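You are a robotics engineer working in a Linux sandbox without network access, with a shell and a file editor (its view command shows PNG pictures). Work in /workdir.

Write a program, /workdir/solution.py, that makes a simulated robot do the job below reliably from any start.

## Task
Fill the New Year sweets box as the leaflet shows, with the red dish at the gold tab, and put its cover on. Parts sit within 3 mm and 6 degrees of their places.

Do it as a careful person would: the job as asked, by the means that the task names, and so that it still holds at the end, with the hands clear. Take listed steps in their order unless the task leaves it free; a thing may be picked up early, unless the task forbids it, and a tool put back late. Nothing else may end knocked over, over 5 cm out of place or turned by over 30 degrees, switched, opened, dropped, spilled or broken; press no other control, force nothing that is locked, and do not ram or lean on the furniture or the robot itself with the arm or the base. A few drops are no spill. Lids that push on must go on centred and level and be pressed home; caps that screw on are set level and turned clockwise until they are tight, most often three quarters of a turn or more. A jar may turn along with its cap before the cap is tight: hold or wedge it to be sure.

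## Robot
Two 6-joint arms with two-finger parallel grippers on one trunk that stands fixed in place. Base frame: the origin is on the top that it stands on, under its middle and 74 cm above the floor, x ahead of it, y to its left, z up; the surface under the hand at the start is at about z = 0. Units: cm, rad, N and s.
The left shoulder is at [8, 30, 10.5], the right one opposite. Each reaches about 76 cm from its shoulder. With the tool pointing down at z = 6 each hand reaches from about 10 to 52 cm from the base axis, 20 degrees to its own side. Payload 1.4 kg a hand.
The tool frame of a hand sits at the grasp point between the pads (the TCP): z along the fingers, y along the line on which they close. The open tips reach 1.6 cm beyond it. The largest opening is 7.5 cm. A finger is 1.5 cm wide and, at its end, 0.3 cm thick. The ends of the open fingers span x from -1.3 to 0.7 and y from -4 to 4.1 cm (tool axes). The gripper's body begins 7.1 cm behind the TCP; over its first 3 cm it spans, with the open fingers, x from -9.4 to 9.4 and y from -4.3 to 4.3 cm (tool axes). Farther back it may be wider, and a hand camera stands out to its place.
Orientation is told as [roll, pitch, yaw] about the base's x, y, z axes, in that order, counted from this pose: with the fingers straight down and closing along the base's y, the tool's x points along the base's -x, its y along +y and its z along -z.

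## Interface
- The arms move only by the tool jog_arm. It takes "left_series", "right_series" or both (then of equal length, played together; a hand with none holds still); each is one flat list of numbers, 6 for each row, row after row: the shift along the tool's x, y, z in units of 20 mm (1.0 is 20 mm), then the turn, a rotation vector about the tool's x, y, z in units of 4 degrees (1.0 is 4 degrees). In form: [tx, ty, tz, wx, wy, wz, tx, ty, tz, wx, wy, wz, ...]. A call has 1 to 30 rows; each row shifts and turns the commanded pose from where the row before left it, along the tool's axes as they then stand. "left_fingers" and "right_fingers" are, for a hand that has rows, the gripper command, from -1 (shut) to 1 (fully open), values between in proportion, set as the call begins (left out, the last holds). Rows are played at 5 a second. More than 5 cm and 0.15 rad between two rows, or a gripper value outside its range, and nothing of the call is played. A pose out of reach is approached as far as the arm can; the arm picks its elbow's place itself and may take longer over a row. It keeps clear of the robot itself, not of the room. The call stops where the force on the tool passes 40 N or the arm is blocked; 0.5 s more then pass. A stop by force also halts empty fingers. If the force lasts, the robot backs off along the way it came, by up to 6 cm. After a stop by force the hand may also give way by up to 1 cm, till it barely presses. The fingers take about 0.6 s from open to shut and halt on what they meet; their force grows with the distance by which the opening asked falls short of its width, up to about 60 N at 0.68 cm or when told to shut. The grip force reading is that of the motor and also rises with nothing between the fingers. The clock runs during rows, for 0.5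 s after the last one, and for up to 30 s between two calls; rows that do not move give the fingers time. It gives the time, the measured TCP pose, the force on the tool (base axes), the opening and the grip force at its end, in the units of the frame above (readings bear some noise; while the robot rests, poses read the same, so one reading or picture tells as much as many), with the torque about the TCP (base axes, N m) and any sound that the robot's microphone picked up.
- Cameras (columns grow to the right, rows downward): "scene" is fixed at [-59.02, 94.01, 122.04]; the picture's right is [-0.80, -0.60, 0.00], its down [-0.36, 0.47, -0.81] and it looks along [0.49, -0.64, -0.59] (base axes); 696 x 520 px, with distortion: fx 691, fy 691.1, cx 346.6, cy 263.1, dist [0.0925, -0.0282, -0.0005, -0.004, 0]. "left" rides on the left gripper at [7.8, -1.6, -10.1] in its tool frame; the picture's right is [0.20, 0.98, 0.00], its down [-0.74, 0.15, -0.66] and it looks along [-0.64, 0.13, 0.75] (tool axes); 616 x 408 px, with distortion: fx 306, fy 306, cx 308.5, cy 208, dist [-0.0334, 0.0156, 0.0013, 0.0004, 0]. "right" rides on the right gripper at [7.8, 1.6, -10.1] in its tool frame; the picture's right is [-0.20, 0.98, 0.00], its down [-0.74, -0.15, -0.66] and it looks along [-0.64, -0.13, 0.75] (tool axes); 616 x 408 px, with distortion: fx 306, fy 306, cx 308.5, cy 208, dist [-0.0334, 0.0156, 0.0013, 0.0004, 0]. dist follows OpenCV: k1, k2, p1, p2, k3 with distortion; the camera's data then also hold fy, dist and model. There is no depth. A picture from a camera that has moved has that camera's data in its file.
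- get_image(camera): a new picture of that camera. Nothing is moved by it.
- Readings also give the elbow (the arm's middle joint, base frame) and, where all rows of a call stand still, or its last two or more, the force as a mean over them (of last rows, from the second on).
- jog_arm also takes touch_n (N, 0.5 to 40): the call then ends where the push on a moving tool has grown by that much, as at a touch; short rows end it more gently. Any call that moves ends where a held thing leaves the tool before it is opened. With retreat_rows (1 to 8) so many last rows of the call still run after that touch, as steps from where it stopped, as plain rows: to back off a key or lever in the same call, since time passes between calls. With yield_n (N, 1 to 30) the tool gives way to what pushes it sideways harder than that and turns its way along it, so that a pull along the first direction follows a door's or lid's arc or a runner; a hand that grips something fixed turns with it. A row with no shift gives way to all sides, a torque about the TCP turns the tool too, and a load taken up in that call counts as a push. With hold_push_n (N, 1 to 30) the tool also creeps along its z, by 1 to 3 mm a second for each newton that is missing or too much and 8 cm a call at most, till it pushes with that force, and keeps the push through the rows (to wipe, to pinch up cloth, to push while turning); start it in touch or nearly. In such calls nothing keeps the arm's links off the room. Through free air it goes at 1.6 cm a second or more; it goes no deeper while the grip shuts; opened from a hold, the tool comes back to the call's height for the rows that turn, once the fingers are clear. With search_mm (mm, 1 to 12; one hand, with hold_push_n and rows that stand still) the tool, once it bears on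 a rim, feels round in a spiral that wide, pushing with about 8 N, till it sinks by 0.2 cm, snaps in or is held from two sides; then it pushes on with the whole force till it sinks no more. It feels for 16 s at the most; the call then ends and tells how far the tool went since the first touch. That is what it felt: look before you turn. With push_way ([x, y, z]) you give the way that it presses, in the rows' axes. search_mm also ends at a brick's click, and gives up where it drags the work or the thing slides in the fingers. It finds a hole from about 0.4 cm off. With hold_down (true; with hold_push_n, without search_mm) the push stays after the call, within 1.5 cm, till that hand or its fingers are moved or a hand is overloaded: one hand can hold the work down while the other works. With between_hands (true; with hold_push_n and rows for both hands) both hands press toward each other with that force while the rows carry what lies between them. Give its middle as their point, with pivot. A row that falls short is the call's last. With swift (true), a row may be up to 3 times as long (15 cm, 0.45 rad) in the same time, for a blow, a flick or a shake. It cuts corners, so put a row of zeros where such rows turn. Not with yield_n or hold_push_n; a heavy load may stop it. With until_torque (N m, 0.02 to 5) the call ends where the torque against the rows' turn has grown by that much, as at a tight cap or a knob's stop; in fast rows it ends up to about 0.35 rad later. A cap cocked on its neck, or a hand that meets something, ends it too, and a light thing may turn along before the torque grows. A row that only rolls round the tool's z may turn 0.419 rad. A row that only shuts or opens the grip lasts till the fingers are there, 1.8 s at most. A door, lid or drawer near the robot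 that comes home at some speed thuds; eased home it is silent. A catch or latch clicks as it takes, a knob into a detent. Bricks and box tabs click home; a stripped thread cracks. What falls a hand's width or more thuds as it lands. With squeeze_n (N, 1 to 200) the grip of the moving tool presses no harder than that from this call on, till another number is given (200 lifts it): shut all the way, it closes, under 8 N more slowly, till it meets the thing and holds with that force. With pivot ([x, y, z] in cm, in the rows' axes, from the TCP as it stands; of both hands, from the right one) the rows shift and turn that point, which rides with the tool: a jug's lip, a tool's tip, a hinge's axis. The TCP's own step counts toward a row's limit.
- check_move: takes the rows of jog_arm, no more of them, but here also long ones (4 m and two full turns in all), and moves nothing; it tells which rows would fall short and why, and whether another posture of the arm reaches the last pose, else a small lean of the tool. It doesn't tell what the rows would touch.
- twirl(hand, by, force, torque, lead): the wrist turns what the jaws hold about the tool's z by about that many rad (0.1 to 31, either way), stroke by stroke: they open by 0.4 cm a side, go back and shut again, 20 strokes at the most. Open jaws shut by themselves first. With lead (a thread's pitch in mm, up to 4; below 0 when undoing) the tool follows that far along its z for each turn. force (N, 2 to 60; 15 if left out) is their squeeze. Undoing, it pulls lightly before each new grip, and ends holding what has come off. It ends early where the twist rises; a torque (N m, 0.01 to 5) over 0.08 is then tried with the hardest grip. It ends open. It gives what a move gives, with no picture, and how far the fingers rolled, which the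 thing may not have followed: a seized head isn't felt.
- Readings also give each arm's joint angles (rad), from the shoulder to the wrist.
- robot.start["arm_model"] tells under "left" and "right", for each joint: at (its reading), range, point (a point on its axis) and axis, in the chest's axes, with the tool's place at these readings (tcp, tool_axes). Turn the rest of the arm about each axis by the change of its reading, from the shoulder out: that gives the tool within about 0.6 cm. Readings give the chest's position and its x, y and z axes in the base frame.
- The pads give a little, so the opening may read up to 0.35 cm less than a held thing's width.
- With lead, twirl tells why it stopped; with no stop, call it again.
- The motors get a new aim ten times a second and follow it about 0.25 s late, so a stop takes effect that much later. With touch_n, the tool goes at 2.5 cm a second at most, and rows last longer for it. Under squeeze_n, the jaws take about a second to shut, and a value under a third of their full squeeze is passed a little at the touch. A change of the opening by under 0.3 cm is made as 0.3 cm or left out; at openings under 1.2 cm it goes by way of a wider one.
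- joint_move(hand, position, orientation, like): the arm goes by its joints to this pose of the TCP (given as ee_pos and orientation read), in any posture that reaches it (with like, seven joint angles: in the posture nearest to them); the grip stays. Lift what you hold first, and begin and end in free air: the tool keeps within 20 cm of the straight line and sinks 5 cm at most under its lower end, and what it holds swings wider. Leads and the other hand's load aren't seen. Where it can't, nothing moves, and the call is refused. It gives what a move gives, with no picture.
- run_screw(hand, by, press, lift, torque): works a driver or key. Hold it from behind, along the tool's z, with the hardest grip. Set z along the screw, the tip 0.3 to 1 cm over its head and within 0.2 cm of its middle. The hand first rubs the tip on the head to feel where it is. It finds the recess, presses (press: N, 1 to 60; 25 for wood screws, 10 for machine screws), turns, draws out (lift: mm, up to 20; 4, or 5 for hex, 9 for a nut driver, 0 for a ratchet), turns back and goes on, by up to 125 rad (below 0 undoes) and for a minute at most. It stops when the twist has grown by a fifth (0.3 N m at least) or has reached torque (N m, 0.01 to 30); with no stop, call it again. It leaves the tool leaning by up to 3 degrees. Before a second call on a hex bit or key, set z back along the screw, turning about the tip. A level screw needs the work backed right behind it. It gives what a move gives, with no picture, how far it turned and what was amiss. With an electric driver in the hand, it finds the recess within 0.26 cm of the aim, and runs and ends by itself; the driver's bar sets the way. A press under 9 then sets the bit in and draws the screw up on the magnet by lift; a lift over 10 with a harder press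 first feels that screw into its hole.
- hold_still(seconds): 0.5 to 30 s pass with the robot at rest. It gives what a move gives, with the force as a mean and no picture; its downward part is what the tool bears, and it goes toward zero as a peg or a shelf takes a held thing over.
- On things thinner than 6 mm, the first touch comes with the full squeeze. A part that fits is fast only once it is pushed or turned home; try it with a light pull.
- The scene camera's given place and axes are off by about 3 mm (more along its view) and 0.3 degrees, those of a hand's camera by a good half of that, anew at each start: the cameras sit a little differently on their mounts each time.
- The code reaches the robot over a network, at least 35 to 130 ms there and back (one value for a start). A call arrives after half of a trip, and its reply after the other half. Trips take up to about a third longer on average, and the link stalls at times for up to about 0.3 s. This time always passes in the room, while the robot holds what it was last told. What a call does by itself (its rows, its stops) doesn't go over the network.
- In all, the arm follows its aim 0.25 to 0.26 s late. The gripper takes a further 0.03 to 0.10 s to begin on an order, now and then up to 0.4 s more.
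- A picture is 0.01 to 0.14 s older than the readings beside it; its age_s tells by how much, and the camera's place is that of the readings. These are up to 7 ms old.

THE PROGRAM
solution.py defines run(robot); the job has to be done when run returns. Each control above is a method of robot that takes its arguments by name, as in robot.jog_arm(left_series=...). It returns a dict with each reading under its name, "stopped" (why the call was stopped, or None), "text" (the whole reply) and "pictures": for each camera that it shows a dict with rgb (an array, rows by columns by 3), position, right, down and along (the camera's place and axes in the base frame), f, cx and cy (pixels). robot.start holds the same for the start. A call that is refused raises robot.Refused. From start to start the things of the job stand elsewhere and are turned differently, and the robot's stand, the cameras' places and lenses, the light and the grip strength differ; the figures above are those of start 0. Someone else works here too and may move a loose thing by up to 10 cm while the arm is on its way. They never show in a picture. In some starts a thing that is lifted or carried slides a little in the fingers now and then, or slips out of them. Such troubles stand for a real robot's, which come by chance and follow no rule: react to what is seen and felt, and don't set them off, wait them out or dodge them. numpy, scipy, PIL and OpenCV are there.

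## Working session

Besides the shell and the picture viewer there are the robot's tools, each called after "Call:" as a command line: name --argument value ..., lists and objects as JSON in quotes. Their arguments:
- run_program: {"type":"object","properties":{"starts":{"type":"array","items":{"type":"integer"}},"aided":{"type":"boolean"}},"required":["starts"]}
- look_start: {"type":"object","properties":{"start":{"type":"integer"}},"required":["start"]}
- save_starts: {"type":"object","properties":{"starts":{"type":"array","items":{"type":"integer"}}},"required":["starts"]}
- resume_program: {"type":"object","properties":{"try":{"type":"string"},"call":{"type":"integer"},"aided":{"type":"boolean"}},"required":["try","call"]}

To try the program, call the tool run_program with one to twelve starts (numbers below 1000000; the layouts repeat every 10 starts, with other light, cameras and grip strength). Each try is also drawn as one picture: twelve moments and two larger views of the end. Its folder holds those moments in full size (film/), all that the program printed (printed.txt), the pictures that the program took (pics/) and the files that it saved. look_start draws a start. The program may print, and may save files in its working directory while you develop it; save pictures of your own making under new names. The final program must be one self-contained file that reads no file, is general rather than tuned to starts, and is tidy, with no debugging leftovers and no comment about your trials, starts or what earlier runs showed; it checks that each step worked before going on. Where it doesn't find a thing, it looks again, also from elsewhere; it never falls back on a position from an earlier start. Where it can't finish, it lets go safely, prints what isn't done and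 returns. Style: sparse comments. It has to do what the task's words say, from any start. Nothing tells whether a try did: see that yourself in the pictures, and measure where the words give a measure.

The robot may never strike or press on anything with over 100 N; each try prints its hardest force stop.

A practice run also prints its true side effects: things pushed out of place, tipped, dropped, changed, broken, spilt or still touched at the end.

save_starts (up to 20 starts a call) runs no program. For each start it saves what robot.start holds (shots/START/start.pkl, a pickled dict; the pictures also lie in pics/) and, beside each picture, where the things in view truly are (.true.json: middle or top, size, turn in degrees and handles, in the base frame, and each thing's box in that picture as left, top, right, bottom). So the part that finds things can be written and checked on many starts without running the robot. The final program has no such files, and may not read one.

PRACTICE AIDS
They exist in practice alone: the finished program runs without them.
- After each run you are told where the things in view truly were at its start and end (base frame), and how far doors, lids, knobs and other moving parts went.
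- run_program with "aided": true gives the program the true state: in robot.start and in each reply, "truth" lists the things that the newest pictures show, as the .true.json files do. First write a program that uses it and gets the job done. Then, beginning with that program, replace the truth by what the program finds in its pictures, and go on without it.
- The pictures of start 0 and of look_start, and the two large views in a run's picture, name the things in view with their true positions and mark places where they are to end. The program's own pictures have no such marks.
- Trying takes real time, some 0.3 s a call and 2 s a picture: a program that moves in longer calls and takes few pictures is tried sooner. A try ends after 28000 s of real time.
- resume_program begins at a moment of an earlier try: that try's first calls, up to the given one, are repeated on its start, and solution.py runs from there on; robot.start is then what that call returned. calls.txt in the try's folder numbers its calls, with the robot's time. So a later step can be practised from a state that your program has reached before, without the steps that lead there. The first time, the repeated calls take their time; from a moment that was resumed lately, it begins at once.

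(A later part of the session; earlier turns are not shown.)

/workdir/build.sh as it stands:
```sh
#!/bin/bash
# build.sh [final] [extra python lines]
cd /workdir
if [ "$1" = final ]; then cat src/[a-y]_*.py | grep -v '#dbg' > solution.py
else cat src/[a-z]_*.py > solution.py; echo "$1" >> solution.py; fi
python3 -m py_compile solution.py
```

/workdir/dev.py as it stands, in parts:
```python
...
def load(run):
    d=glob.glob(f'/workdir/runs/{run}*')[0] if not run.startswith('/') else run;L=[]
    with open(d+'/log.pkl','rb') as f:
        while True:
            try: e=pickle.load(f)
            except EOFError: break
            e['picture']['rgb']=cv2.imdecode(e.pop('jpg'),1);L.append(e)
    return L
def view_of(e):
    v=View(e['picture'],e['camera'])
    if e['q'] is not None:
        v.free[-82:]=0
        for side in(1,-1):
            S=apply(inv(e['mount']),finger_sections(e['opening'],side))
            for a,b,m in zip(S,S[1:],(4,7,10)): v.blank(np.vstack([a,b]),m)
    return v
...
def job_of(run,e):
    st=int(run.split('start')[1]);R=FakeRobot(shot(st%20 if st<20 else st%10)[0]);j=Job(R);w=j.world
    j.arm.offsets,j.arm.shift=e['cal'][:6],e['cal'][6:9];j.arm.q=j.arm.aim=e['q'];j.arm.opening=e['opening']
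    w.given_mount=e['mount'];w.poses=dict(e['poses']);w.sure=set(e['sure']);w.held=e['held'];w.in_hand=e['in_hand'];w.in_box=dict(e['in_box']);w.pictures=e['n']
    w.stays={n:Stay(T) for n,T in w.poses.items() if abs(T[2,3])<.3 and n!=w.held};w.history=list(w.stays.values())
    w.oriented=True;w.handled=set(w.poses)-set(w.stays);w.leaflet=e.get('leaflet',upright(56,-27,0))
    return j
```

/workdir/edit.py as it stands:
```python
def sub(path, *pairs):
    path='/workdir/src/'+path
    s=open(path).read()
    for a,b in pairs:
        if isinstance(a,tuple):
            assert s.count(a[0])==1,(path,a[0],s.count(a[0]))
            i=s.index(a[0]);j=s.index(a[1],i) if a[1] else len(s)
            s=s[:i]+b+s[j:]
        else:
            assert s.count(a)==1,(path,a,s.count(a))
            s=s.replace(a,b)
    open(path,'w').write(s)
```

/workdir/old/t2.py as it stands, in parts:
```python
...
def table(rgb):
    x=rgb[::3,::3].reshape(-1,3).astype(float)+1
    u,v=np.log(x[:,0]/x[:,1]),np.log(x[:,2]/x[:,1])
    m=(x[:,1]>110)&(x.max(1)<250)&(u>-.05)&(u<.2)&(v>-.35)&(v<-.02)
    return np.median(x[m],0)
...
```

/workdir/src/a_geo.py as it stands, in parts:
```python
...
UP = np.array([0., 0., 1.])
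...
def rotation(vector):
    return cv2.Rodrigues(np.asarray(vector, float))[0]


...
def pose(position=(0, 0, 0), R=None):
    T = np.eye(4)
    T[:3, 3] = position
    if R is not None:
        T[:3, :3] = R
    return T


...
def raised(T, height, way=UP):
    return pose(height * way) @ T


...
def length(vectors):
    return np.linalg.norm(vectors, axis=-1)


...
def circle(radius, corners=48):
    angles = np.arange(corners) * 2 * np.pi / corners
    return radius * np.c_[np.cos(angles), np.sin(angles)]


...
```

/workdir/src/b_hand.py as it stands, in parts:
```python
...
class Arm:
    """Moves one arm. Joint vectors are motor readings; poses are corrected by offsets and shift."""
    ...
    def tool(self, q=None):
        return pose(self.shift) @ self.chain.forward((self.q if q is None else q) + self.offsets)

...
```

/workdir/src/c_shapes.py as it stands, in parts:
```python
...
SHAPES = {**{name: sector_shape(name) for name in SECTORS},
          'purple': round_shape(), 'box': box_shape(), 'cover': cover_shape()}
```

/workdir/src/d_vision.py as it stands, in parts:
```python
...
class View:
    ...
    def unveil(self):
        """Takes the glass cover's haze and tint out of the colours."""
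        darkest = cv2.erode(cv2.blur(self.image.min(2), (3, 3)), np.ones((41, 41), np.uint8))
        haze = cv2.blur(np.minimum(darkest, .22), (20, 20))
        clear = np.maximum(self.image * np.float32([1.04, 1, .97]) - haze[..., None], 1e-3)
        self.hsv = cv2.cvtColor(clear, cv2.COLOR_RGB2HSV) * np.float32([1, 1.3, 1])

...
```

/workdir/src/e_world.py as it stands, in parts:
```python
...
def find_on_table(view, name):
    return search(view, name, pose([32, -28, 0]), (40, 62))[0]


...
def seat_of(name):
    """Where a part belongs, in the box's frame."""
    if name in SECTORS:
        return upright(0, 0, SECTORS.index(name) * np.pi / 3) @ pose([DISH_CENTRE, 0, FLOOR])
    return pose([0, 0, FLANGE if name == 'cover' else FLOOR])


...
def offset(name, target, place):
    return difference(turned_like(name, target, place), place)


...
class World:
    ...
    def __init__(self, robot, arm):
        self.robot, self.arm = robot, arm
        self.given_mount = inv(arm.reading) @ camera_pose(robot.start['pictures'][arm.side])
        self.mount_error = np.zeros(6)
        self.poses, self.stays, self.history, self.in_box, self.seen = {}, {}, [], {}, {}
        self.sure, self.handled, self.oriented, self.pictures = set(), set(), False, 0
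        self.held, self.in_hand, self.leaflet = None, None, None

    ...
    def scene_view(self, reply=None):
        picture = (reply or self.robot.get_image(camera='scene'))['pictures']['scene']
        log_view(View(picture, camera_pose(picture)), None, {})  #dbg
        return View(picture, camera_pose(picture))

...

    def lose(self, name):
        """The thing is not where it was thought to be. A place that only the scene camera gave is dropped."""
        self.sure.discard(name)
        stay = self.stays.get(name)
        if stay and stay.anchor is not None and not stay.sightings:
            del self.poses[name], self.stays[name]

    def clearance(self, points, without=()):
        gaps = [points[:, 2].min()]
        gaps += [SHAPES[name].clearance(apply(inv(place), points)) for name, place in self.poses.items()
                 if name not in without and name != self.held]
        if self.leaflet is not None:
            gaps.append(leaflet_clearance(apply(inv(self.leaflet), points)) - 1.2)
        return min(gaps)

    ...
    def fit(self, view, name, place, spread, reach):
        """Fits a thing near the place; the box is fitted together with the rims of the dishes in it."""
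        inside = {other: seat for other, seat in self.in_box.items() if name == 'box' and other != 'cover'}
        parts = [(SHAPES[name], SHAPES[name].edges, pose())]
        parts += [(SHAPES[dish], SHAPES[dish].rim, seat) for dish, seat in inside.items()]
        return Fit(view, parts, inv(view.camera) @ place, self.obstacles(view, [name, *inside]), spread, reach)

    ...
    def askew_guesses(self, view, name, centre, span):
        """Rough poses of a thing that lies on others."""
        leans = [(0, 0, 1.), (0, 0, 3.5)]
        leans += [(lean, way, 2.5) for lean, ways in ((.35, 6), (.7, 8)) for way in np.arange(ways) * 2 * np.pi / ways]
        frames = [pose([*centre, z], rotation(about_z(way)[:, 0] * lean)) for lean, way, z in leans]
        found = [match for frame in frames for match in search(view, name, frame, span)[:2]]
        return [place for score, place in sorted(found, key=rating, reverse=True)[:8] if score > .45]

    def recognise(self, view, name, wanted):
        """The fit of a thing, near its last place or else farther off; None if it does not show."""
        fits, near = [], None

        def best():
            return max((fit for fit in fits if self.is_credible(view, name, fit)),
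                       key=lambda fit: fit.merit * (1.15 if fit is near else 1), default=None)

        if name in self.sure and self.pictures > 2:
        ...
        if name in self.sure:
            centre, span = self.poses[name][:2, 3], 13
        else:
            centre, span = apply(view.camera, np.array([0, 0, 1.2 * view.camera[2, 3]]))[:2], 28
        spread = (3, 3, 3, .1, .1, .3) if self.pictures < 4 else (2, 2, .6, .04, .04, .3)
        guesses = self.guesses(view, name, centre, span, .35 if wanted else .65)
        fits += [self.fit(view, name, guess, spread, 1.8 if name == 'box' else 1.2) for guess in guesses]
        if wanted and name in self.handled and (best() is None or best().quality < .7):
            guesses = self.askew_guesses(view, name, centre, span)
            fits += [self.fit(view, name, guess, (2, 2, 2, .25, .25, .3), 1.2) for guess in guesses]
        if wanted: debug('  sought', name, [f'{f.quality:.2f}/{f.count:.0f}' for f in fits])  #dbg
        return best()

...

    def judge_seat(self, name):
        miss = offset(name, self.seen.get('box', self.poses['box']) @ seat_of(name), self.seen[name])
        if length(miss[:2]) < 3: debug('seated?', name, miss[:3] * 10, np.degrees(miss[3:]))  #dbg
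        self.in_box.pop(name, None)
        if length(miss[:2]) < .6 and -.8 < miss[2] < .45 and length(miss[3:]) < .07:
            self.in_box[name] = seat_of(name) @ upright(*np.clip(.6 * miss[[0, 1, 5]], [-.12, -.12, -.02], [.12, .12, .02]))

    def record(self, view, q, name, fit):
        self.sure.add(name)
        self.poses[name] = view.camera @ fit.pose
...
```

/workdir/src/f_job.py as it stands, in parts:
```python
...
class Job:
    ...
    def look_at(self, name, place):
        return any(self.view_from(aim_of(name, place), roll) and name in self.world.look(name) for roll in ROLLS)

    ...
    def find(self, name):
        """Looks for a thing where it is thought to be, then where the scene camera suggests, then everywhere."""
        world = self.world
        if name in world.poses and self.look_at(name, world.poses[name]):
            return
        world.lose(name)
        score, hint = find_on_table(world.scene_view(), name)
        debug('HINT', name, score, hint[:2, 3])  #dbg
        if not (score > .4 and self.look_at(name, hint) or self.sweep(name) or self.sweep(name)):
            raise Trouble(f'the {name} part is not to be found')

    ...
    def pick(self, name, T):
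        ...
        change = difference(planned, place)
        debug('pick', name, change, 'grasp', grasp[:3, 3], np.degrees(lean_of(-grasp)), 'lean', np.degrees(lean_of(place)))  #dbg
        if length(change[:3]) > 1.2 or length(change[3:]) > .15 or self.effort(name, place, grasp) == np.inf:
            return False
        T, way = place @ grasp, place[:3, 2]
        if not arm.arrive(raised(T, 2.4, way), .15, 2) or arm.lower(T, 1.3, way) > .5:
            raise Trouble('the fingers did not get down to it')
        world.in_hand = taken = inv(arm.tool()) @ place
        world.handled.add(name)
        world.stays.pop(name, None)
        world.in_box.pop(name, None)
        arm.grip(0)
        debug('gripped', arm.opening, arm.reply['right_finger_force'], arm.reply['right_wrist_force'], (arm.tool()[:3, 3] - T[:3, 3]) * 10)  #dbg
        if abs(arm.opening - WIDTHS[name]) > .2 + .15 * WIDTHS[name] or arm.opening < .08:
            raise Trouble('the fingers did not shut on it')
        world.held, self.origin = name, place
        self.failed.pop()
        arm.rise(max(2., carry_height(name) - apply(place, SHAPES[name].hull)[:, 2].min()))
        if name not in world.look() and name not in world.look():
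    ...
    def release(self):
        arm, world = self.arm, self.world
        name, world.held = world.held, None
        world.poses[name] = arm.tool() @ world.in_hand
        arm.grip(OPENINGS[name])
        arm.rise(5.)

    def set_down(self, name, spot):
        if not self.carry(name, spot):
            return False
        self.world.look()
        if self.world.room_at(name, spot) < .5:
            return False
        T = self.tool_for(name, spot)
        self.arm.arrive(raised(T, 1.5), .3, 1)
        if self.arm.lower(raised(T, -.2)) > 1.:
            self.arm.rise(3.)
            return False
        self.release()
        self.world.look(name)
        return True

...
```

```bash
cd /workdir && python3 - <<'E'
from edit import sub
sub('e_world.py',
("        self.sure, self.handled, self.oriented, self.pictures = set(), set(), False, 0\n",
 "        self.sure, self.handled, self.inserted = set(), set(), set()\n        self.oriented, self.pictures = False, 0\n"),
('''    def lose(self, name):''','''    def hint(self, name):
        """Where the scene camera faintly shows the thing, or None."""
        score, place = find_on_table(self.scene_view(), name)
        debug('HINT', name, score, place[:2, 3])  #dbg
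        return place if score > .4 and self.clearance(place[None, :3, 3] + UP, without=SHAPES) > 0 else None

    def lose(self, name):'''),
('''    def recognise(self, view, name, wanted):''','''    def leaning_covers(self):
        """Rough poses of a dropped cover that rests with one side on the box and the other on the table."""
        seat, last = self.poses['box'] @ seat_of('cover'), self.poses['cover'][:2, 3]
        spots = last + np.vstack([[0, 0], circle(3., 6), circle(6., 10)])
        ways = (spots - seat[:2, 3]) / (length(spots - seat[:2, 3])[:, None] + 1e-6)
        return [raised(seat, .7)] + [pose([*spot, 2.4], rotation(.18 * np.cross(UP, [*way, 0]))) for spot, way in zip(spots, ways)]

    def recognise(self, view, name, wanted):'''),
("""            guesses = self.askew_guesses(view, name, centre, span)
""","""            guesses = self.askew_guesses(view, name, centre, span) + (self.leaning_covers() if name == 'cover' else [])
"""),
("""    def judge_seat(self, name):
""",'''    def judge_seat(self, name):
        """Only a part that was lowered by hand counts as seated; once seen askew, it has to be set anew."""
'''),
("""        if length(miss[:2]) < .6 and -.8 < miss[2] < .45 and length(miss[3:]) < .07:
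""","""        if name in self.inserted and length(miss[:2]) < .6 and -.8 < miss[2] < .45 and length(miss[3:]) < .07:
"""),
("""[.12, .12, .02]))
""","""[.12, .12, .02]))
        elif 'box' in self.seen and length(miss[:2]) < 1.5:
            self.inserted.discard(name)
"""))
sub('f_job.py',
("""        score, hint = find_on_table(world.scene_view(), name)
        debug('HINT', name, score, hint[:2, 3])  #dbg
        if not (score > .4 and self.look_at(name, hint) or""","""        hint = world.hint(name)
        if not (hint is not None and self.look_at(name, hint) or"""),
("""        world.handled.add(name)
""","""        world.handled.add(name)
        world.inserted.discard(name)
"""),
("""                self.release()
                world.stays['box']""","""                self.release()
                world.inserted.add(name)
                world.stays['box']"""))
E
cat > t24.py <<'E'
from dev import *
def debug(*a): pass
run='036_start31133';L=load(run)
for i in (88,89,90,91,92):
    e=L[i];j=job_of('start3',e);w=j.world;v=view_of(e);v.unveil();w.handled|={'cover'}
    seat=w.poses['box']@seat_of('cover');t=time.process_time()
    fits=[w.fit(v,'cover',g,(2,2,2,.25,.25,.3),1.2) for g in w.leaning_covers()];t=time.process_time()-t
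    print(i,round(t,1),*[f'{f.quality:.2f}' for f in fits])
    f=w.recognise(v,'cover',True);m=offset('cover',seat,v.camera@f.pose);print('   ',f.quality,m[:3],np.degrees(m[3:]))
E
python3 t24.py
cat > inject2.py <<'E'
import random
_play = Arm.play
_rng = random.Random()
_left = [3]
def play(self, path, pace=3., **o):
    if self.gripping and pace == 2.2 and len(path) > 4 and self.opening > 2.1 and _left[0] and self.tool(path[-1])[0, 3] < 33 and abs(self.tool(path[-1])[1, 3] + 23) < 4:
        _left[0] -= 1
        d = _rng.choice([1, 2, 4, 6, 9, 13, 18, 22])
        k = max(1, min(range(len(path)), key=lambda i: abs(length((self.tool(path[i]) - self.tool(path[-1]))[:2, 3]) - d)) + 1)
        _play(self, path[:k], pace)
        debug('DROP at', self.tool()[:3, 3], d)
        w = self.opening
        self.gripping = False
        _play(self, [self.aim] * 2, right_fingers=2 * (w + 1.5) / 7.5 - 1)
        _play(self, [self.aim] * 4, right_fingers=-1)
        self.gripping = True
        return _play(self, path[k:] or [self.aim], pace)
    return _play(self, path, pace, **o)
Arm.play = play
E
./build.sh "$(cat inject2.py)" && echo built
```

```text
88 0.4 0.80 0.79 0.35 0.28 0.24 0.32 0.29 0.28 0.33 0.25 0.24 0.22 0.20 0.33 0.21 0.12 0.19 0.15
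  as seated cover 0.15/14 0.17/23
  sought cover ['0.17/23', '0.10/13', '0.21/31', '0.20/26', '0.12/6', '0.17/22', '0.23/29', '0.11/15', '0.29/36', '0.80/78', '0.79/77', '0.35/38', '0.28/35', '0.24/30', '0.32/37', '0.29/36', '0.28/35', '0.33/40', '0.25/39', '0.24/32', '0.22/26', '0.20/22', '0.33/35', '0.21/25', '0.12/15', '0.19/24', '0.15/26']
    0.8043478260869567 [0.26 0.44 0.92] [-4.17  1.24 -0.  ]
89 0.4 0.35 0.22 0.22 0.24 0.18 0.21 0.20 0.17 0.16 0.23 0.22 0.12 0.10 0.11 0.23 0.26 0.17 0.16
  as seated cover 0.37/31 0.21/23
  sought cover ['0.21/23', '0.24/28', '0.20/20', '0.22/22', '0.21/26', '0.25/23', '0.19/20', '0.23/24', '0.16/15', '0.22/25', '0.35/34', '0.22/26', '0.22/27', '0.24/19', '0.18/22', '0.21/28', '0.20/19', '0.17/20', '0.16/22', '0.23/30', '0.22/27', '0.12/17', '0.10/13', '0.11/14', '0.23/25', '0.26/20', '0.17/22', '0.16/21']
builtTraceback (most recent call last):
  File "/workdir/t24.py", line 9, in <module>
    f=w.recognise(v,'cover',True);m=offset('cover',seat,v.camera@f.pose);print('   ',f.quality,m[:3],np.degrees(m[3:]))
                                                                 ^^^^^^
AttributeError: 'NoneType' object has no attribute 'pose'
```

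```bash
cd /workdir && ls && cat build.sh && wc -l src/*.py && cat t24.py && cat inject2.py inject.py
```

```text
__pycache__
ba.py
ba2.py
ba3.py
ba4.py
ba5.py
ba6.py
bench.py
bench2.py
brief.sh
brief2.sh
build.sh
check.py
check2.py
dev.py
e1.py
e2.py
edit.py
fing.py
inject.py
inject2.py
kin.py
mont.py
mot0.py
old
pics
q1.py
q2.py
runs
shots
show.py
solution.py
src
start0
t1.py
t10.py
t11.py
t12.py
t13.py
t14.py
t15.py
t16.py
t17.py
t18.py
t19.py
t2.py
t20.py
t21.py
t22.py
t23.py
t24.py
t3.py
t4.py
t5.py
t6.py
t7.py
t8.py
t9.py
tmp
tune.py
tune2.py
vis.py
vis0.py
zoom.py
#!/bin/bash
# build.sh [final] [extra python lines]
cd /workdir
if [ "$1" = final ]; then cat src/[a-y]_*.py | grep -v '#dbg' > solution.py
else cat src/[a-z]_*.py > solution.py; echo "$1" >> solution.py; fi
python3 -m py_compile solution.py
   99 src/a_geo.py
   59 src/b_chain.py
  150 src/b_hand.py
  140 src/c_shapes.py
  241 src/d_vision.py
  387 src/e_world.py
  597 src/f_job.py
   30 src/z_debug.py
 1703 total
from dev import *
def debug(*a): pass
run='036_start31133';L=load(run)
for i in (88,89,90,91,92):
    e=L[i];j=job_of('start3',e);w=j.world;v=view_of(e);v.unveil();w.handled|={'cover'}
    seat=w.poses['box']@seat_of('cover');t=time.process_time()
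    fits=[w.fit(v,'cover',g,(2,2,2,.25,.25,.3),1.2) for g in w.leaning_covers()];t=time.process_time()-t
    print(i,round(t,1),*[f'{f.quality:.2f}' for f in fits])
    f=w.recognise(v,'cover',True);m=offset('cover',seat,v.camera@f.pose);print('   ',f.quality,m[:3],np.degrees(m[3:]))
import random
_play = Arm.play
_rng = random.Random()
_left = [3]
def play(self, path, pace=3., **o):
    if self.gripping and pace == 2.2 and len(path) > 4 and self.opening > 2.1 and _left[0] and self.tool(path[-1])[0, 3] < 33 and abs(self.tool(path[-1])[1, 3] + 23) < 4:
        _left[0] -= 1
        d = _rng.choice([1, 2, 4, 6, 9, 13, 18, 22])
        k = max(1, min(range(len(path)), key=lambda i: abs(length((self.tool(path[i]) - self.tool(path[-1]))[:2, 3]) - d)) + 1)
        _play(self, path[:k], pace)
        debug('DROP at', self.tool()[:3, 3], d)
        w = self.opening
        self.gripping = False
        _play(self, [self.aim] * 2, right_fingers=2 * (w + 1.5) / 7.5 - 1)
        _play(self, [self.aim] * 4, right_fingers=-1)
        self.gripping = True
        return _play(self, path[k:] or [self.aim], pace)
    return _play(self, path, pace, **o)
Arm.play = play
import random
_play = Arm.play
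_rng = random.Random()
def play(self, path, pace=3., **o):
    if self.gripping and pace == 2.2 and len(path) > 4 and _rng.random() < P_DROP:
        k = max(1, int(len(path) * _rng.uniform(.3, 1.1)))
        _play(self, path[:k], pace)
        debug('DROP at', self.tool()[:3, 3])
        w = self.opening
        self.gripping = False
        _play(self, [self.aim] * 2, right_fingers=2 * (w + 1.5) / 7.5 - 1)
        _play(self, [self.aim] * 4, right_fingers=-1)
        self.gripping = True
        return _play(self, path[k:] or [self.aim], pace)
    return _play(self, path, pace, **o)
Arm.play = play
```

```bash
cd /workdir && cat src/e_world.py
```

```text
# ---------------------------------------------------------------- what stands where

LEAFLET_WIDTH, LEAFLET_HEIGHT = 42., 30.
LEAFLET_UP = np.array([np.sin(.49), 0, np.cos(.49)])
TAB = at_height(np.mgrid[13.9:14.9:.3, -1.2:1.3:.4].reshape(2, -1).T, .6)
TAB_RADIUS = 2.
MODEL_ERROR = np.diag(np.square([.07, .07, .07, .004, .004, .008]))
CALIBRATION_SPREAD = np.r_[[.08] * 6, [3.] * 3, [.15] * 3, [.003] * 3]


def find_leaflet(view):
    """Score and pose of the middle of the standing leaflet's front foot; the pose is None if it does not show."""
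    paper = np.log((view.image[..., 2] + .02) / (view.image[..., 0] + .02)).clip(0, .25) * ramp(view.hsv[..., 2], .45, .7)
    paper = cv2.GaussianBlur(paper, (0, 0), 1.5)
    rings = []
    for grow in (-.9, 1.2):
        y, low, high = LEAFLET_WIDTH / 2 + grow, -grow, LEAFLET_HEIGHT + grow
        ring = edge(np.array([[-y, low], [y, low], [y, high], [-y, high]]), 0, 1, AWAY, '', step=3.5)['point']
        rings.append(ring[:, :1] * [0, 1, 0] + ring[:, 1:2] * LEAFLET_UP)
    feet = at_height(np.mgrid[35:80:1., -65:45:1.].reshape(2, -1).T, 0)
    best = (.03, None)
    for yaw in np.radians(np.arange(-40, 41, 4)):
        inner, outer = [view.read(paper, feet[:, None] + ring @ about_z(yaw).T).mean(1) for ring in rings]
        i = (inner - outer).argmax()
        best = max(best, (inner[i] - outer[i], upright(*feet[i, :2], yaw)), key=rating)
    debug('leaflet', best[0])  #dbg
    return best


def find_on_table(view, name):
    return search(view, name, pose([32, -28, 0]), (40, 62))[0]


def leaflet_clearance(points):
    ahead = points @ np.cross(LEAFLET_UP, [0, 1, 0])
    return np.maximum(ahead, np.abs(points[:, 1]) - LEAFLET_WIDTH / 2).min()


def seat_of(name):
    """Where a part belongs, in the box's frame."""
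    if name in SECTORS:
        return upright(0, 0, SECTORS.index(name) * np.pi / 3) @ pose([DISH_CENTRE, 0, FLOOR])
    return pose([0, 0, FLANGE if name == 'cover' else FLOOR])


def turned_like(name, place, model):
    """The place; for a round thing, turned about its axis as the model is."""
    return place if name in SECTORS else place @ upright(0, 0, yaw_of(inv(place) @ model))


def offset(name, target, place):
    return difference(turned_like(name, target, place), place)


def standing(T, covariance):
    """The measured pose T, drawn toward standing level on the table."""
    bound = [2, 3, 4]
    miss = difference(T, upright(*T[:2, 3], yaw_of(T)))[bound]
    both = covariance[np.ix_(bound, bound)] + np.diag(np.square([.1, .005, .005]))
    return nudged(T, covariance[:, bound] @ np.linalg.solve(both, miss))


class Stay:
    """A thing's time at one place on the table, with its sightings by the hand camera."""

    def __init__(self, place, anchor=None):
        self.place, self.anchor, self.sightings = np.r_[place[:2, 3], yaw_of(place)], anchor, []


class World:
    """Keeps the things' poses and calibrates the arm on them.

    A thing stands on the table (stays), is seated (in_box), is held, or else lies askew.
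    """

    def __init__(self, robot, arm):
        self.robot, self.arm = robot, arm
        self.given_mount = inv(arm.reading) @ camera_pose(robot.start['pictures'][arm.side])
        self.mount_error = np.zeros(6)
        self.poses, self.stays, self.history, self.in_box, self.seen = {}, {}, [], {}, {}
        self.sure, self.handled, self.inserted = set(), set(), set()
        self.oriented, self.pictures = False, 0
        self.held, self.in_hand, self.leaflet = None, None, None

    @property
    def mount(self):
        return nudged(self.given_mount, self.mount_error)

    def scene_view(self, reply=None):
        picture = (reply or self.robot.get_image(camera='scene'))['pictures']['scene']
        log_view(View(picture, camera_pose(picture)), None, {})  #dbg
        return View(picture, camera_pose(picture))

    def overview(self):
        """Rough places from the scene camera, before and after the left arm has made way."""
        views = [self.scene_view(self.robot.start), self.scene_view()]
        self.leaflet = max(map(find_leaflet, views), key=rating)[1]
        for name in SHAPES:
            score, place = max((find_on_table(view, name) for view in views), key=rating)
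            if score > .82:
                self.poses[name] = place
                self.stays[name] = Stay(place, anchor=place[:2, 3].copy())

    def hint(self, name):
        """Where the scene camera faintly shows the thing, or None."""
        score, place = find_on_table(self.scene_view(), name)
        debug('HINT', name, score, place[:2, 3])  #dbg
        return place if score > .4 and self.clearance(place[None, :3, 3] + UP, without=SHAPES) > 0 else None

    def lose(self, name):
        """The thing is not where it was thought to be. A place that only the scene camera gave is dropped."""
        self.sure.discard(name)
        stay = self.stays.get(name)
        if stay and stay.anchor is not None and not stay.sightings:
            del self.poses[name], self.stays[name]

    def clearance(self, points, without=()):
        gaps = [points[:, 2].min()]
        gaps += [SHAPES[name].clearance(apply(inv(place), points)) for name, place in self.poses.items()
                 if name not in without and name != self.held]
        if self.leaflet is not None:
            gaps.append(leaflet_clearance(apply(inv(self.leaflet), points)) - 1.2)
        return min(gaps)

    def room_at(self, name, place):
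        """How far a part that is set down at the place stays from the other things and from the box's tab."""
        points, tab = apply(raised(place, 2.), SHAPES[name].hull), apply(self.poses['box'], TAB.mean(0))
        return min(self.clearance(points, [name]), length((points - tab)[:, :2]).min() - TAB_RADIUS)

    def loose(self):
        """The parts that have been handled and are neither seated nor known to stand on the table."""
        return self.handled - set(self.in_box) - set(self.stays)

    def topmost_on_box(self):
        near = [name for name in self.loose()
                if length((self.poses[name] - self.poses['box'])[:2, 3]) < (27 if name == 'cover' else 19)]
        return max(near, key=lambda name: (name == 'cover', self.poses[name][2, 3]), default=None)

    def hand_view(self):
        picture = self.robot.get_image(camera=self.arm.side)['pictures'][self.arm.side]
        q = self.arm.chain.inverse(camera_pose(picture) @ inv(self.given_mount))
        q = self.arm.q if q is None else q
        view = View(picture, self.arm.tool(q) @ self.mount)
        if 'cover' in self.handled:
            view.unveil()
        view.free[-82:] = 0
        for side in (1, -1):
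            sections = apply(inv(self.mount), finger_sections(self.arm.opening, side))
            for lower, upper, margin in zip(sections, sections[1:], (4, 7, 10)):
                view.blank(np.vstack([lower, upper]), margin)
        return view, q

    def obstacles(self, view, without):
        return [(SHAPES[name], inv(view.camera) @ self.poses[name]) for name in SHAPES if name in self.sure - set(without)]

    def fit(self, view, name, place, spread, reach):
        """Fits a thing near the place; the box is fitted together with the rims of the dishes in it."""
        inside = {other: seat for other, seat in self.in_box.items() if name == 'box' and other != 'cover'}
        parts = [(SHAPES[name], SHAPES[name].edges, pose())]
        parts += [(SHAPES[dish], SHAPES[dish].rim, seat) for dish, seat in inside.items()]
        return Fit(view, parts, inv(view.camera) @ place, self.obstacles(view, [name, *inside]), spread, reach)

    def is_on_table(self, view, name, fit):
        T, slack = view.camera @ fit.pose, 1 if self.pictures > 3 else 5
        if name in self.handled and length((T - self.poses['box'])[:2, 3]) < 14:
            return False
        return lean_of(T) < .07 * slack and abs(T[2, 3]) < (.3 + .03 * length(fit.pose[:3, 3])) * slack

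    def is_credible(self, view, name, fit, quality=.5, count=45):
        if name == 'box' and fit.count > 120:
            quality = .3
        if fit.quality < quality or fit.count < count:
            return False
        if not (self.is_on_table(view, name, fit) or name in self.handled and 0 < (view.camera @ fit.pose)[2, 3] < 8):
            return False
        if name in ('box', 'cover'):
            return True
        shape = SHAPES[name]
        sweets = shape.sweets[in_sight(view, shape, fit.pose, shape.sweets, self.obstacles(view, [name]))]
        return len(sweets) > 3 and sample(view.map(CONTENTS[name]), view.pixels(apply(fit.pose, sweets))).mean() > .3

    def follow(self, view, name):
        """The fit of the held thing, which may have slid or swung between the pads; None if it does not show."""
        pads = view.camera @ inv(self.mount) @ pose(BITE)
        fits = [self.fit(view, name, self.poses[name], [.3] * 3 + [.04] * 3, .4)]
        for swing, slide in itertools.product((0, .25, -.25), (0, .7, 1.4)):
            if all(fit.quality < .65 for fit in fits):
                guess = raised(pads @ pose(R=rotation([0, swing, 0])) @ inv(pads) @ self.poses[name], -slide)
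                fits.append(self.fit(view, name, guess, [1.] * 3 + [.2] * 3, 1.2))
        debug('  follow', name, [f'{f.quality:.2f}/{f.count:.0f}' for f in fits])  #dbg
        return max((fit for fit in fits if fit.quality > (.3 if fit is fits[0] else .4) and fit.count > 20),
                   key=lambda fit: fit.merit * (1.2 if fit is fits[0] else 1), default=None)

    def guesses(self, view, name, centre, span, least):
        """Rough poses of a thing that stands on the table."""
        found = [place for score, place in search(view, name, upright(*centre, 0), span) if score > least]
        if name != 'box':
            return found
        yaw = yaw_of(self.poses[name]) if name in self.sure else 0
        turns = (0, .35, -.35, .7, -.7)[:5 if self.in_box else 3]
        found = [upright(*place[:2, 3], yaw + turn) for place in found for turn in turns]
        return found + [place @ inv(seat) for dish, seat in self.in_box.items() if dish in SECTORS
                        for score, place in search(view, dish, upright(*centre, 0, FLOOR), span + 9)[:1] if score > .7]

    def askew_guesses(self, view, name, centre, span):
        """Rough poses of a thing that lies on others."""
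        leans = [(0, 0, 1.), (0, 0, 3.5)]
        leans += [(lean, way, 2.5) for lean, ways in ((.35, 6), (.7, 8)) for way in np.arange(ways) * 2 * np.pi / ways]
        frames = [pose([*centre, z], rotation(about_z(way)[:, 0] * lean)) for lean, way, z in leans]
        found = [match for frame in frames for match in search(view, name, frame, span)[:2]]
        return [place for score, place in sorted(found, key=rating, reverse=True)[:8] if score > .45]

    def leaning_covers(self):
        """Rough poses of a dropped cover that rests with one side on the box and the other on the table."""
        seat, last = self.poses['box'] @ seat_of('cover'), self.poses['cover'][:2, 3]
        spots = last + np.vstack([[0, 0], circle(3., 6), circle(6., 10)])
        ways = (spots - seat[:2, 3]) / (length(spots - seat[:2, 3])[:, None] + 1e-6)
        return [raised(seat, .7)] + [pose([*spot, 2.4], rotation(.18 * np.cross(UP, [*way, 0]))) for spot, way in zip(spots, ways)]

    def recognise(self, view, name, wanted):
        """The fit of a thing, near its last place or else farther off; None if it does not show."""
        fits, near = [], None

        def best():
            return max((fit for fit in fits if self.is_credible(view, name, fit)),
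                       key=lambda fit: fit.merit * (1.15 if fit is near else 1), default=None)

        if name in self.sure and self.pictures > 2:
            spread = (1, 1, .4, .03, .03, .15) if name in self.stays or name == 'box' else (.7, .7, .7, .1, .1, .1)
            near = self.fit(view, name, self.poses[name], spread, .7)
            fits.append(near)
            seat = self.poses['box'] @ seat_of(name) if name in self.handled else None
            if seat is not None and length((self.poses[name] - seat)[:2, 3]) < 6:
                seated = self.fit(view, name, seat, (.4, .4, .03, .003, .003, .03), .5 if name == 'cover' else .3)
                debug('  as seated', name, f'{seated.quality:.2f}/{seated.count:.0f}', f'{fits[0].quality:.2f}/{fits[0].count:.0f}')  #dbg
                if seated.merit > .75 * near.merit and self.is_credible(view, name, seated, .45, 30):
                    return seated
            if near.quality > .6 and near.count > 30:
                return near
        elif name != 'box' and self.pictures < 3:
            return None
        if name in self.sure:
            centre, span = self.poses[name][:2, 3], 13
        else:
            centre, span = apply(view.camera, np.array([0, 0, 1.2 * view.camera[2, 3]]))[:2], 28
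        spread = (3, 3, 3, .1, .1, .3) if self.pictures < 4 else (2, 2, .6, .04, .04, .3)
        guesses = self.guesses(view, name, centre, span, .35 if wanted else .65)
        fits += [self.fit(view, name, guess, spread, 1.8 if name == 'box' else 1.2) for guess in guesses]
        if wanted and name in self.handled and (best() is None or best().quality < .7):
            guesses = self.askew_guesses(view, name, centre, span) + (self.leaning_covers() if name == 'cover' else [])
            fits += [self.fit(view, name, guess, (2, 2, 2, .25, .25, .3), 1.2) for guess in guesses]
        if wanted: debug('  sought', name, [f'{f.quality:.2f}/{f.count:.0f}' for f in fits])  #dbg
        return best()

    def look(self, *wanted):
        """Takes a hand picture and updates what it shows. Returns the poses as measured in this picture."""
        view, q = self.hand_view()
        fits = {}
        if self.held:
            self.poses[self.held] = self.arm.tool(q) @ self.in_hand
        for name in sorted(SHAPES, key=lambda name: (name != self.held, name != 'box')):
            if name == self.held:
                fit = self.follow(view, name)
            else:
                fit = (name in wanted or name not in self.in_box) and self.recognise(view, name, name in wanted)
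            if fit:
                fits[name] = fit
                self.record(view, q, name, fit)
        self.pictures += bool(fits)
        self.calibrate()
        view.camera = self.arm.tool(q) @ self.mount
        if 'box' in fits and (not self.oriented or not self.in_box):
            self.orient_box(view, fits['box'])
        self.seen = {name: standing(view.camera @ fit.pose, fit.covariance) if name in self.stays else view.camera @ fit.pose
                     for name, fit in fits.items()}
        for name in self.handled & set(self.seen) - {self.held}:
            self.judge_seat(name)
        self.poses.update({name: self.poses['box'] @ seat for name, seat in self.in_box.items()})
        if self.held in self.seen:
            self.in_hand = inv(self.arm.tool(q)) @ self.seen[self.held]
        log_view(view, q, fits, self)  #dbg
        return self.seen

    def judge_seat(self, name):
        """Only a part that was lowered by hand counts as seated; once seen askew, it has to be set anew."""
        miss = offset(name, self.seen.get('box', self.poses['box']) @ seat_of(name), self.seen[name])
        if length(miss[:2]) < 3: debug('seated?', name, miss[:3] * 10, np.degrees(miss[3:]))  #dbg
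        self.in_box.pop(name, None)
        if name in self.inserted and length(miss[:2]) < .6 and -.8 < miss[2] < .45 and length(miss[3:]) < .07:
            self.in_box[name] = seat_of(name) @ upright(*np.clip(.6 * miss[[0, 1, 5]], [-.12, -.12, -.02], [.12, .12, .02]))
        elif 'box' in self.seen and length(miss[:2]) < 1.5:
            self.inserted.discard(name)

    def record(self, view, q, name, fit):
        self.sure.add(name)
        self.poses[name] = view.camera @ fit.pose
        if name == self.held or name in self.handled and not self.is_on_table(view, name, fit):
            self.stays.pop(name, None)
            return
        place, stay = standing(self.poses[name], fit.covariance), self.stays.get(name)
        distance = length(fit.pose[:3, 3])
        moved = length(place[:2, 3] - stay.place[:2]) if stay else np.inf
        turned = stay and name in SECTORS and abs(wrap(yaw_of(place) - stay.place[2])) > .13
        jumped = turned or moved > (.045 * distance if self.pictures > 3 else 8)
        if jumped and moved < np.inf and stay.sightings: debug('  new stay', name, moved)  #dbg
        if name == 'box' and not jumped:
            fit.turn(np.pi / 3 * round(wrap(stay.place[2] - yaw_of(place)) / (np.pi / 3)))
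            place = standing(view.camera @ fit.pose, fit.covariance)
        if jumped or not stay.sightings:
            stay = Stay(place, stay.anchor if moved < 7 and not stay.sightings else None)
        if not stay.sightings:
            self.history.append(stay)
        self.stays[name], self.poses[name] = stay, place
        covariance = fit.covariance + MODEL_ERROR * (distance / 20) ** 2
        stay.sightings.append((q, fit.pose, np.linalg.inv(np.linalg.cholesky(covariance)), SYMMETRY[name]))
        if name == 'box':
            self.oriented = self.oriented and not jumped
            self.poses.update({other: place @ seat for other, seat in self.in_box.items()})

    def orient_box(self, view, fit):
        """Tells the box's six like turns apart by the gold tab and by the sweets already in it."""
        marks = [('gold', TAB)] + [(CONTENTS[name], apply(seat, SHAPES[name].sweets))
                                   for name, seat in self.in_box.items() if name in SECTORS]
        turns, others = [upright(0, 0, k * np.pi / 3) for k in range(6)], self.obstacles(view, ['box', *self.in_box])

        def likeness(colour, points, T):
            shown = in_sight(view, SHAPES['box'], T, points, others)
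            return np.mean(sample(view.map(colour), view.pixels(apply(T, points))) * shown)

        scores = np.array([sum(likeness(*mark, fit.pose @ turn) for mark in marks) for turn in turns])
        second, best = np.sort(scores)[-2:]
        if not self.oriented or scores.argmax(): debug('tab', scores)  #dbg
        if best > .35 + 1.3 * second:
            angle = scores.argmax() * np.pi / 3
            fit.turn(angle)
            self.stays['box'].place[2] += angle
            self.poses['box'] = self.poses['box'] @ upright(0, 0, angle)
            self.oriented = True

    def calibrate(self):
        """Least squares for joint offsets, base shift, camera mount and the things' places, over all sightings."""
        arm, size = self.arm, 15 + 3 * len(self.history)
        for _ in range(4 if self.pictures < 8 else 2):
            normal, gradient = np.zeros((size, size)), np.zeros(size)
            for i, stay in enumerate(self.history):
                own = np.arange(15 + 3 * i, 18 + 3 * i)
                columns = np.r_[:15, own]
                for q, seen, whiten, symmetry in stay.sightings:
                    miss, slopes = self.sighting_miss(q, seen, upright(*stay.place), symmetry)
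                    miss, slopes = whiten @ miss, whiten @ slopes
                    weight = 1 / (1 + miss @ miss / (16 if self.pictures > 4 else 4000))
                    normal[np.ix_(columns, columns)] += weight * slopes.T @ slopes
                    gradient[columns] += weight * slopes.T @ miss
                normal[own, own] += .01
                if stay.anchor is not None:
                    miss = stay.place[:2] - stay.anchor
                    weight = 1 / (1 + miss @ miss / 4)
                    normal[own[:2], own[:2]] += weight
                    gradient[own[:2]] += weight * miss
            normal[:15, :15] += np.diag(CALIBRATION_SPREAD ** -2)
            gradient[:15] += np.r_[arm.offsets, arm.shift, self.mount_error] / CALIBRATION_SPREAD ** 2
            step = -np.linalg.solve(normal, gradient)
            arm.offsets, arm.shift = arm.offsets + step[:6], arm.shift + step[6:9]
            self.mount_error = self.mount_error + step[9:15]
            for stay, change in zip(self.history, step[15:].reshape(-1, 3)):
                stay.place += change
        for name, stay in self.stays.items():
            self.poses[name] = upright(*stay.place)

    def sighting_miss(self, q, seen, place, symmetry):
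        arm = self.arm
        frames = [pose(arm.shift) @ frame for frame in arm.chain.frames(q + arm.offsets)]
        camera = frames[-1] @ arm.chain.tool @ self.mount
        measured = camera @ seen
        spare = symmetry * round(wrap(yaw_of(measured) - yaw_of(place)) / symmetry)
        place = place @ upright(0, 0, spare)
        joint_axes = np.array([frame[:3, :3] @ axis for frame, axis in zip(frames, arm.chain.axes)])
        joint_points = np.array([apply(frame, point) for frame, point in zip(frames, arm.chain.points)])
        none, camera_axes = np.zeros((3, 3)), camera[:3, :3].T
        shifts = np.vstack([np.cross(joint_axes, measured[:3, 3] - joint_points), np.eye(3), camera_axes,
                            np.cross(camera_axes, measured[:3, 3] - camera[:3, 3]), -np.diag([1., 1, 0])])
        turns = np.vstack([joint_axes, none, none, camera_axes, -np.diag([0, 0, 1.])])
        return difference(place, measured), np.c_[shifts @ place[:3, :3], turns @ place[:3, :3]].T
```

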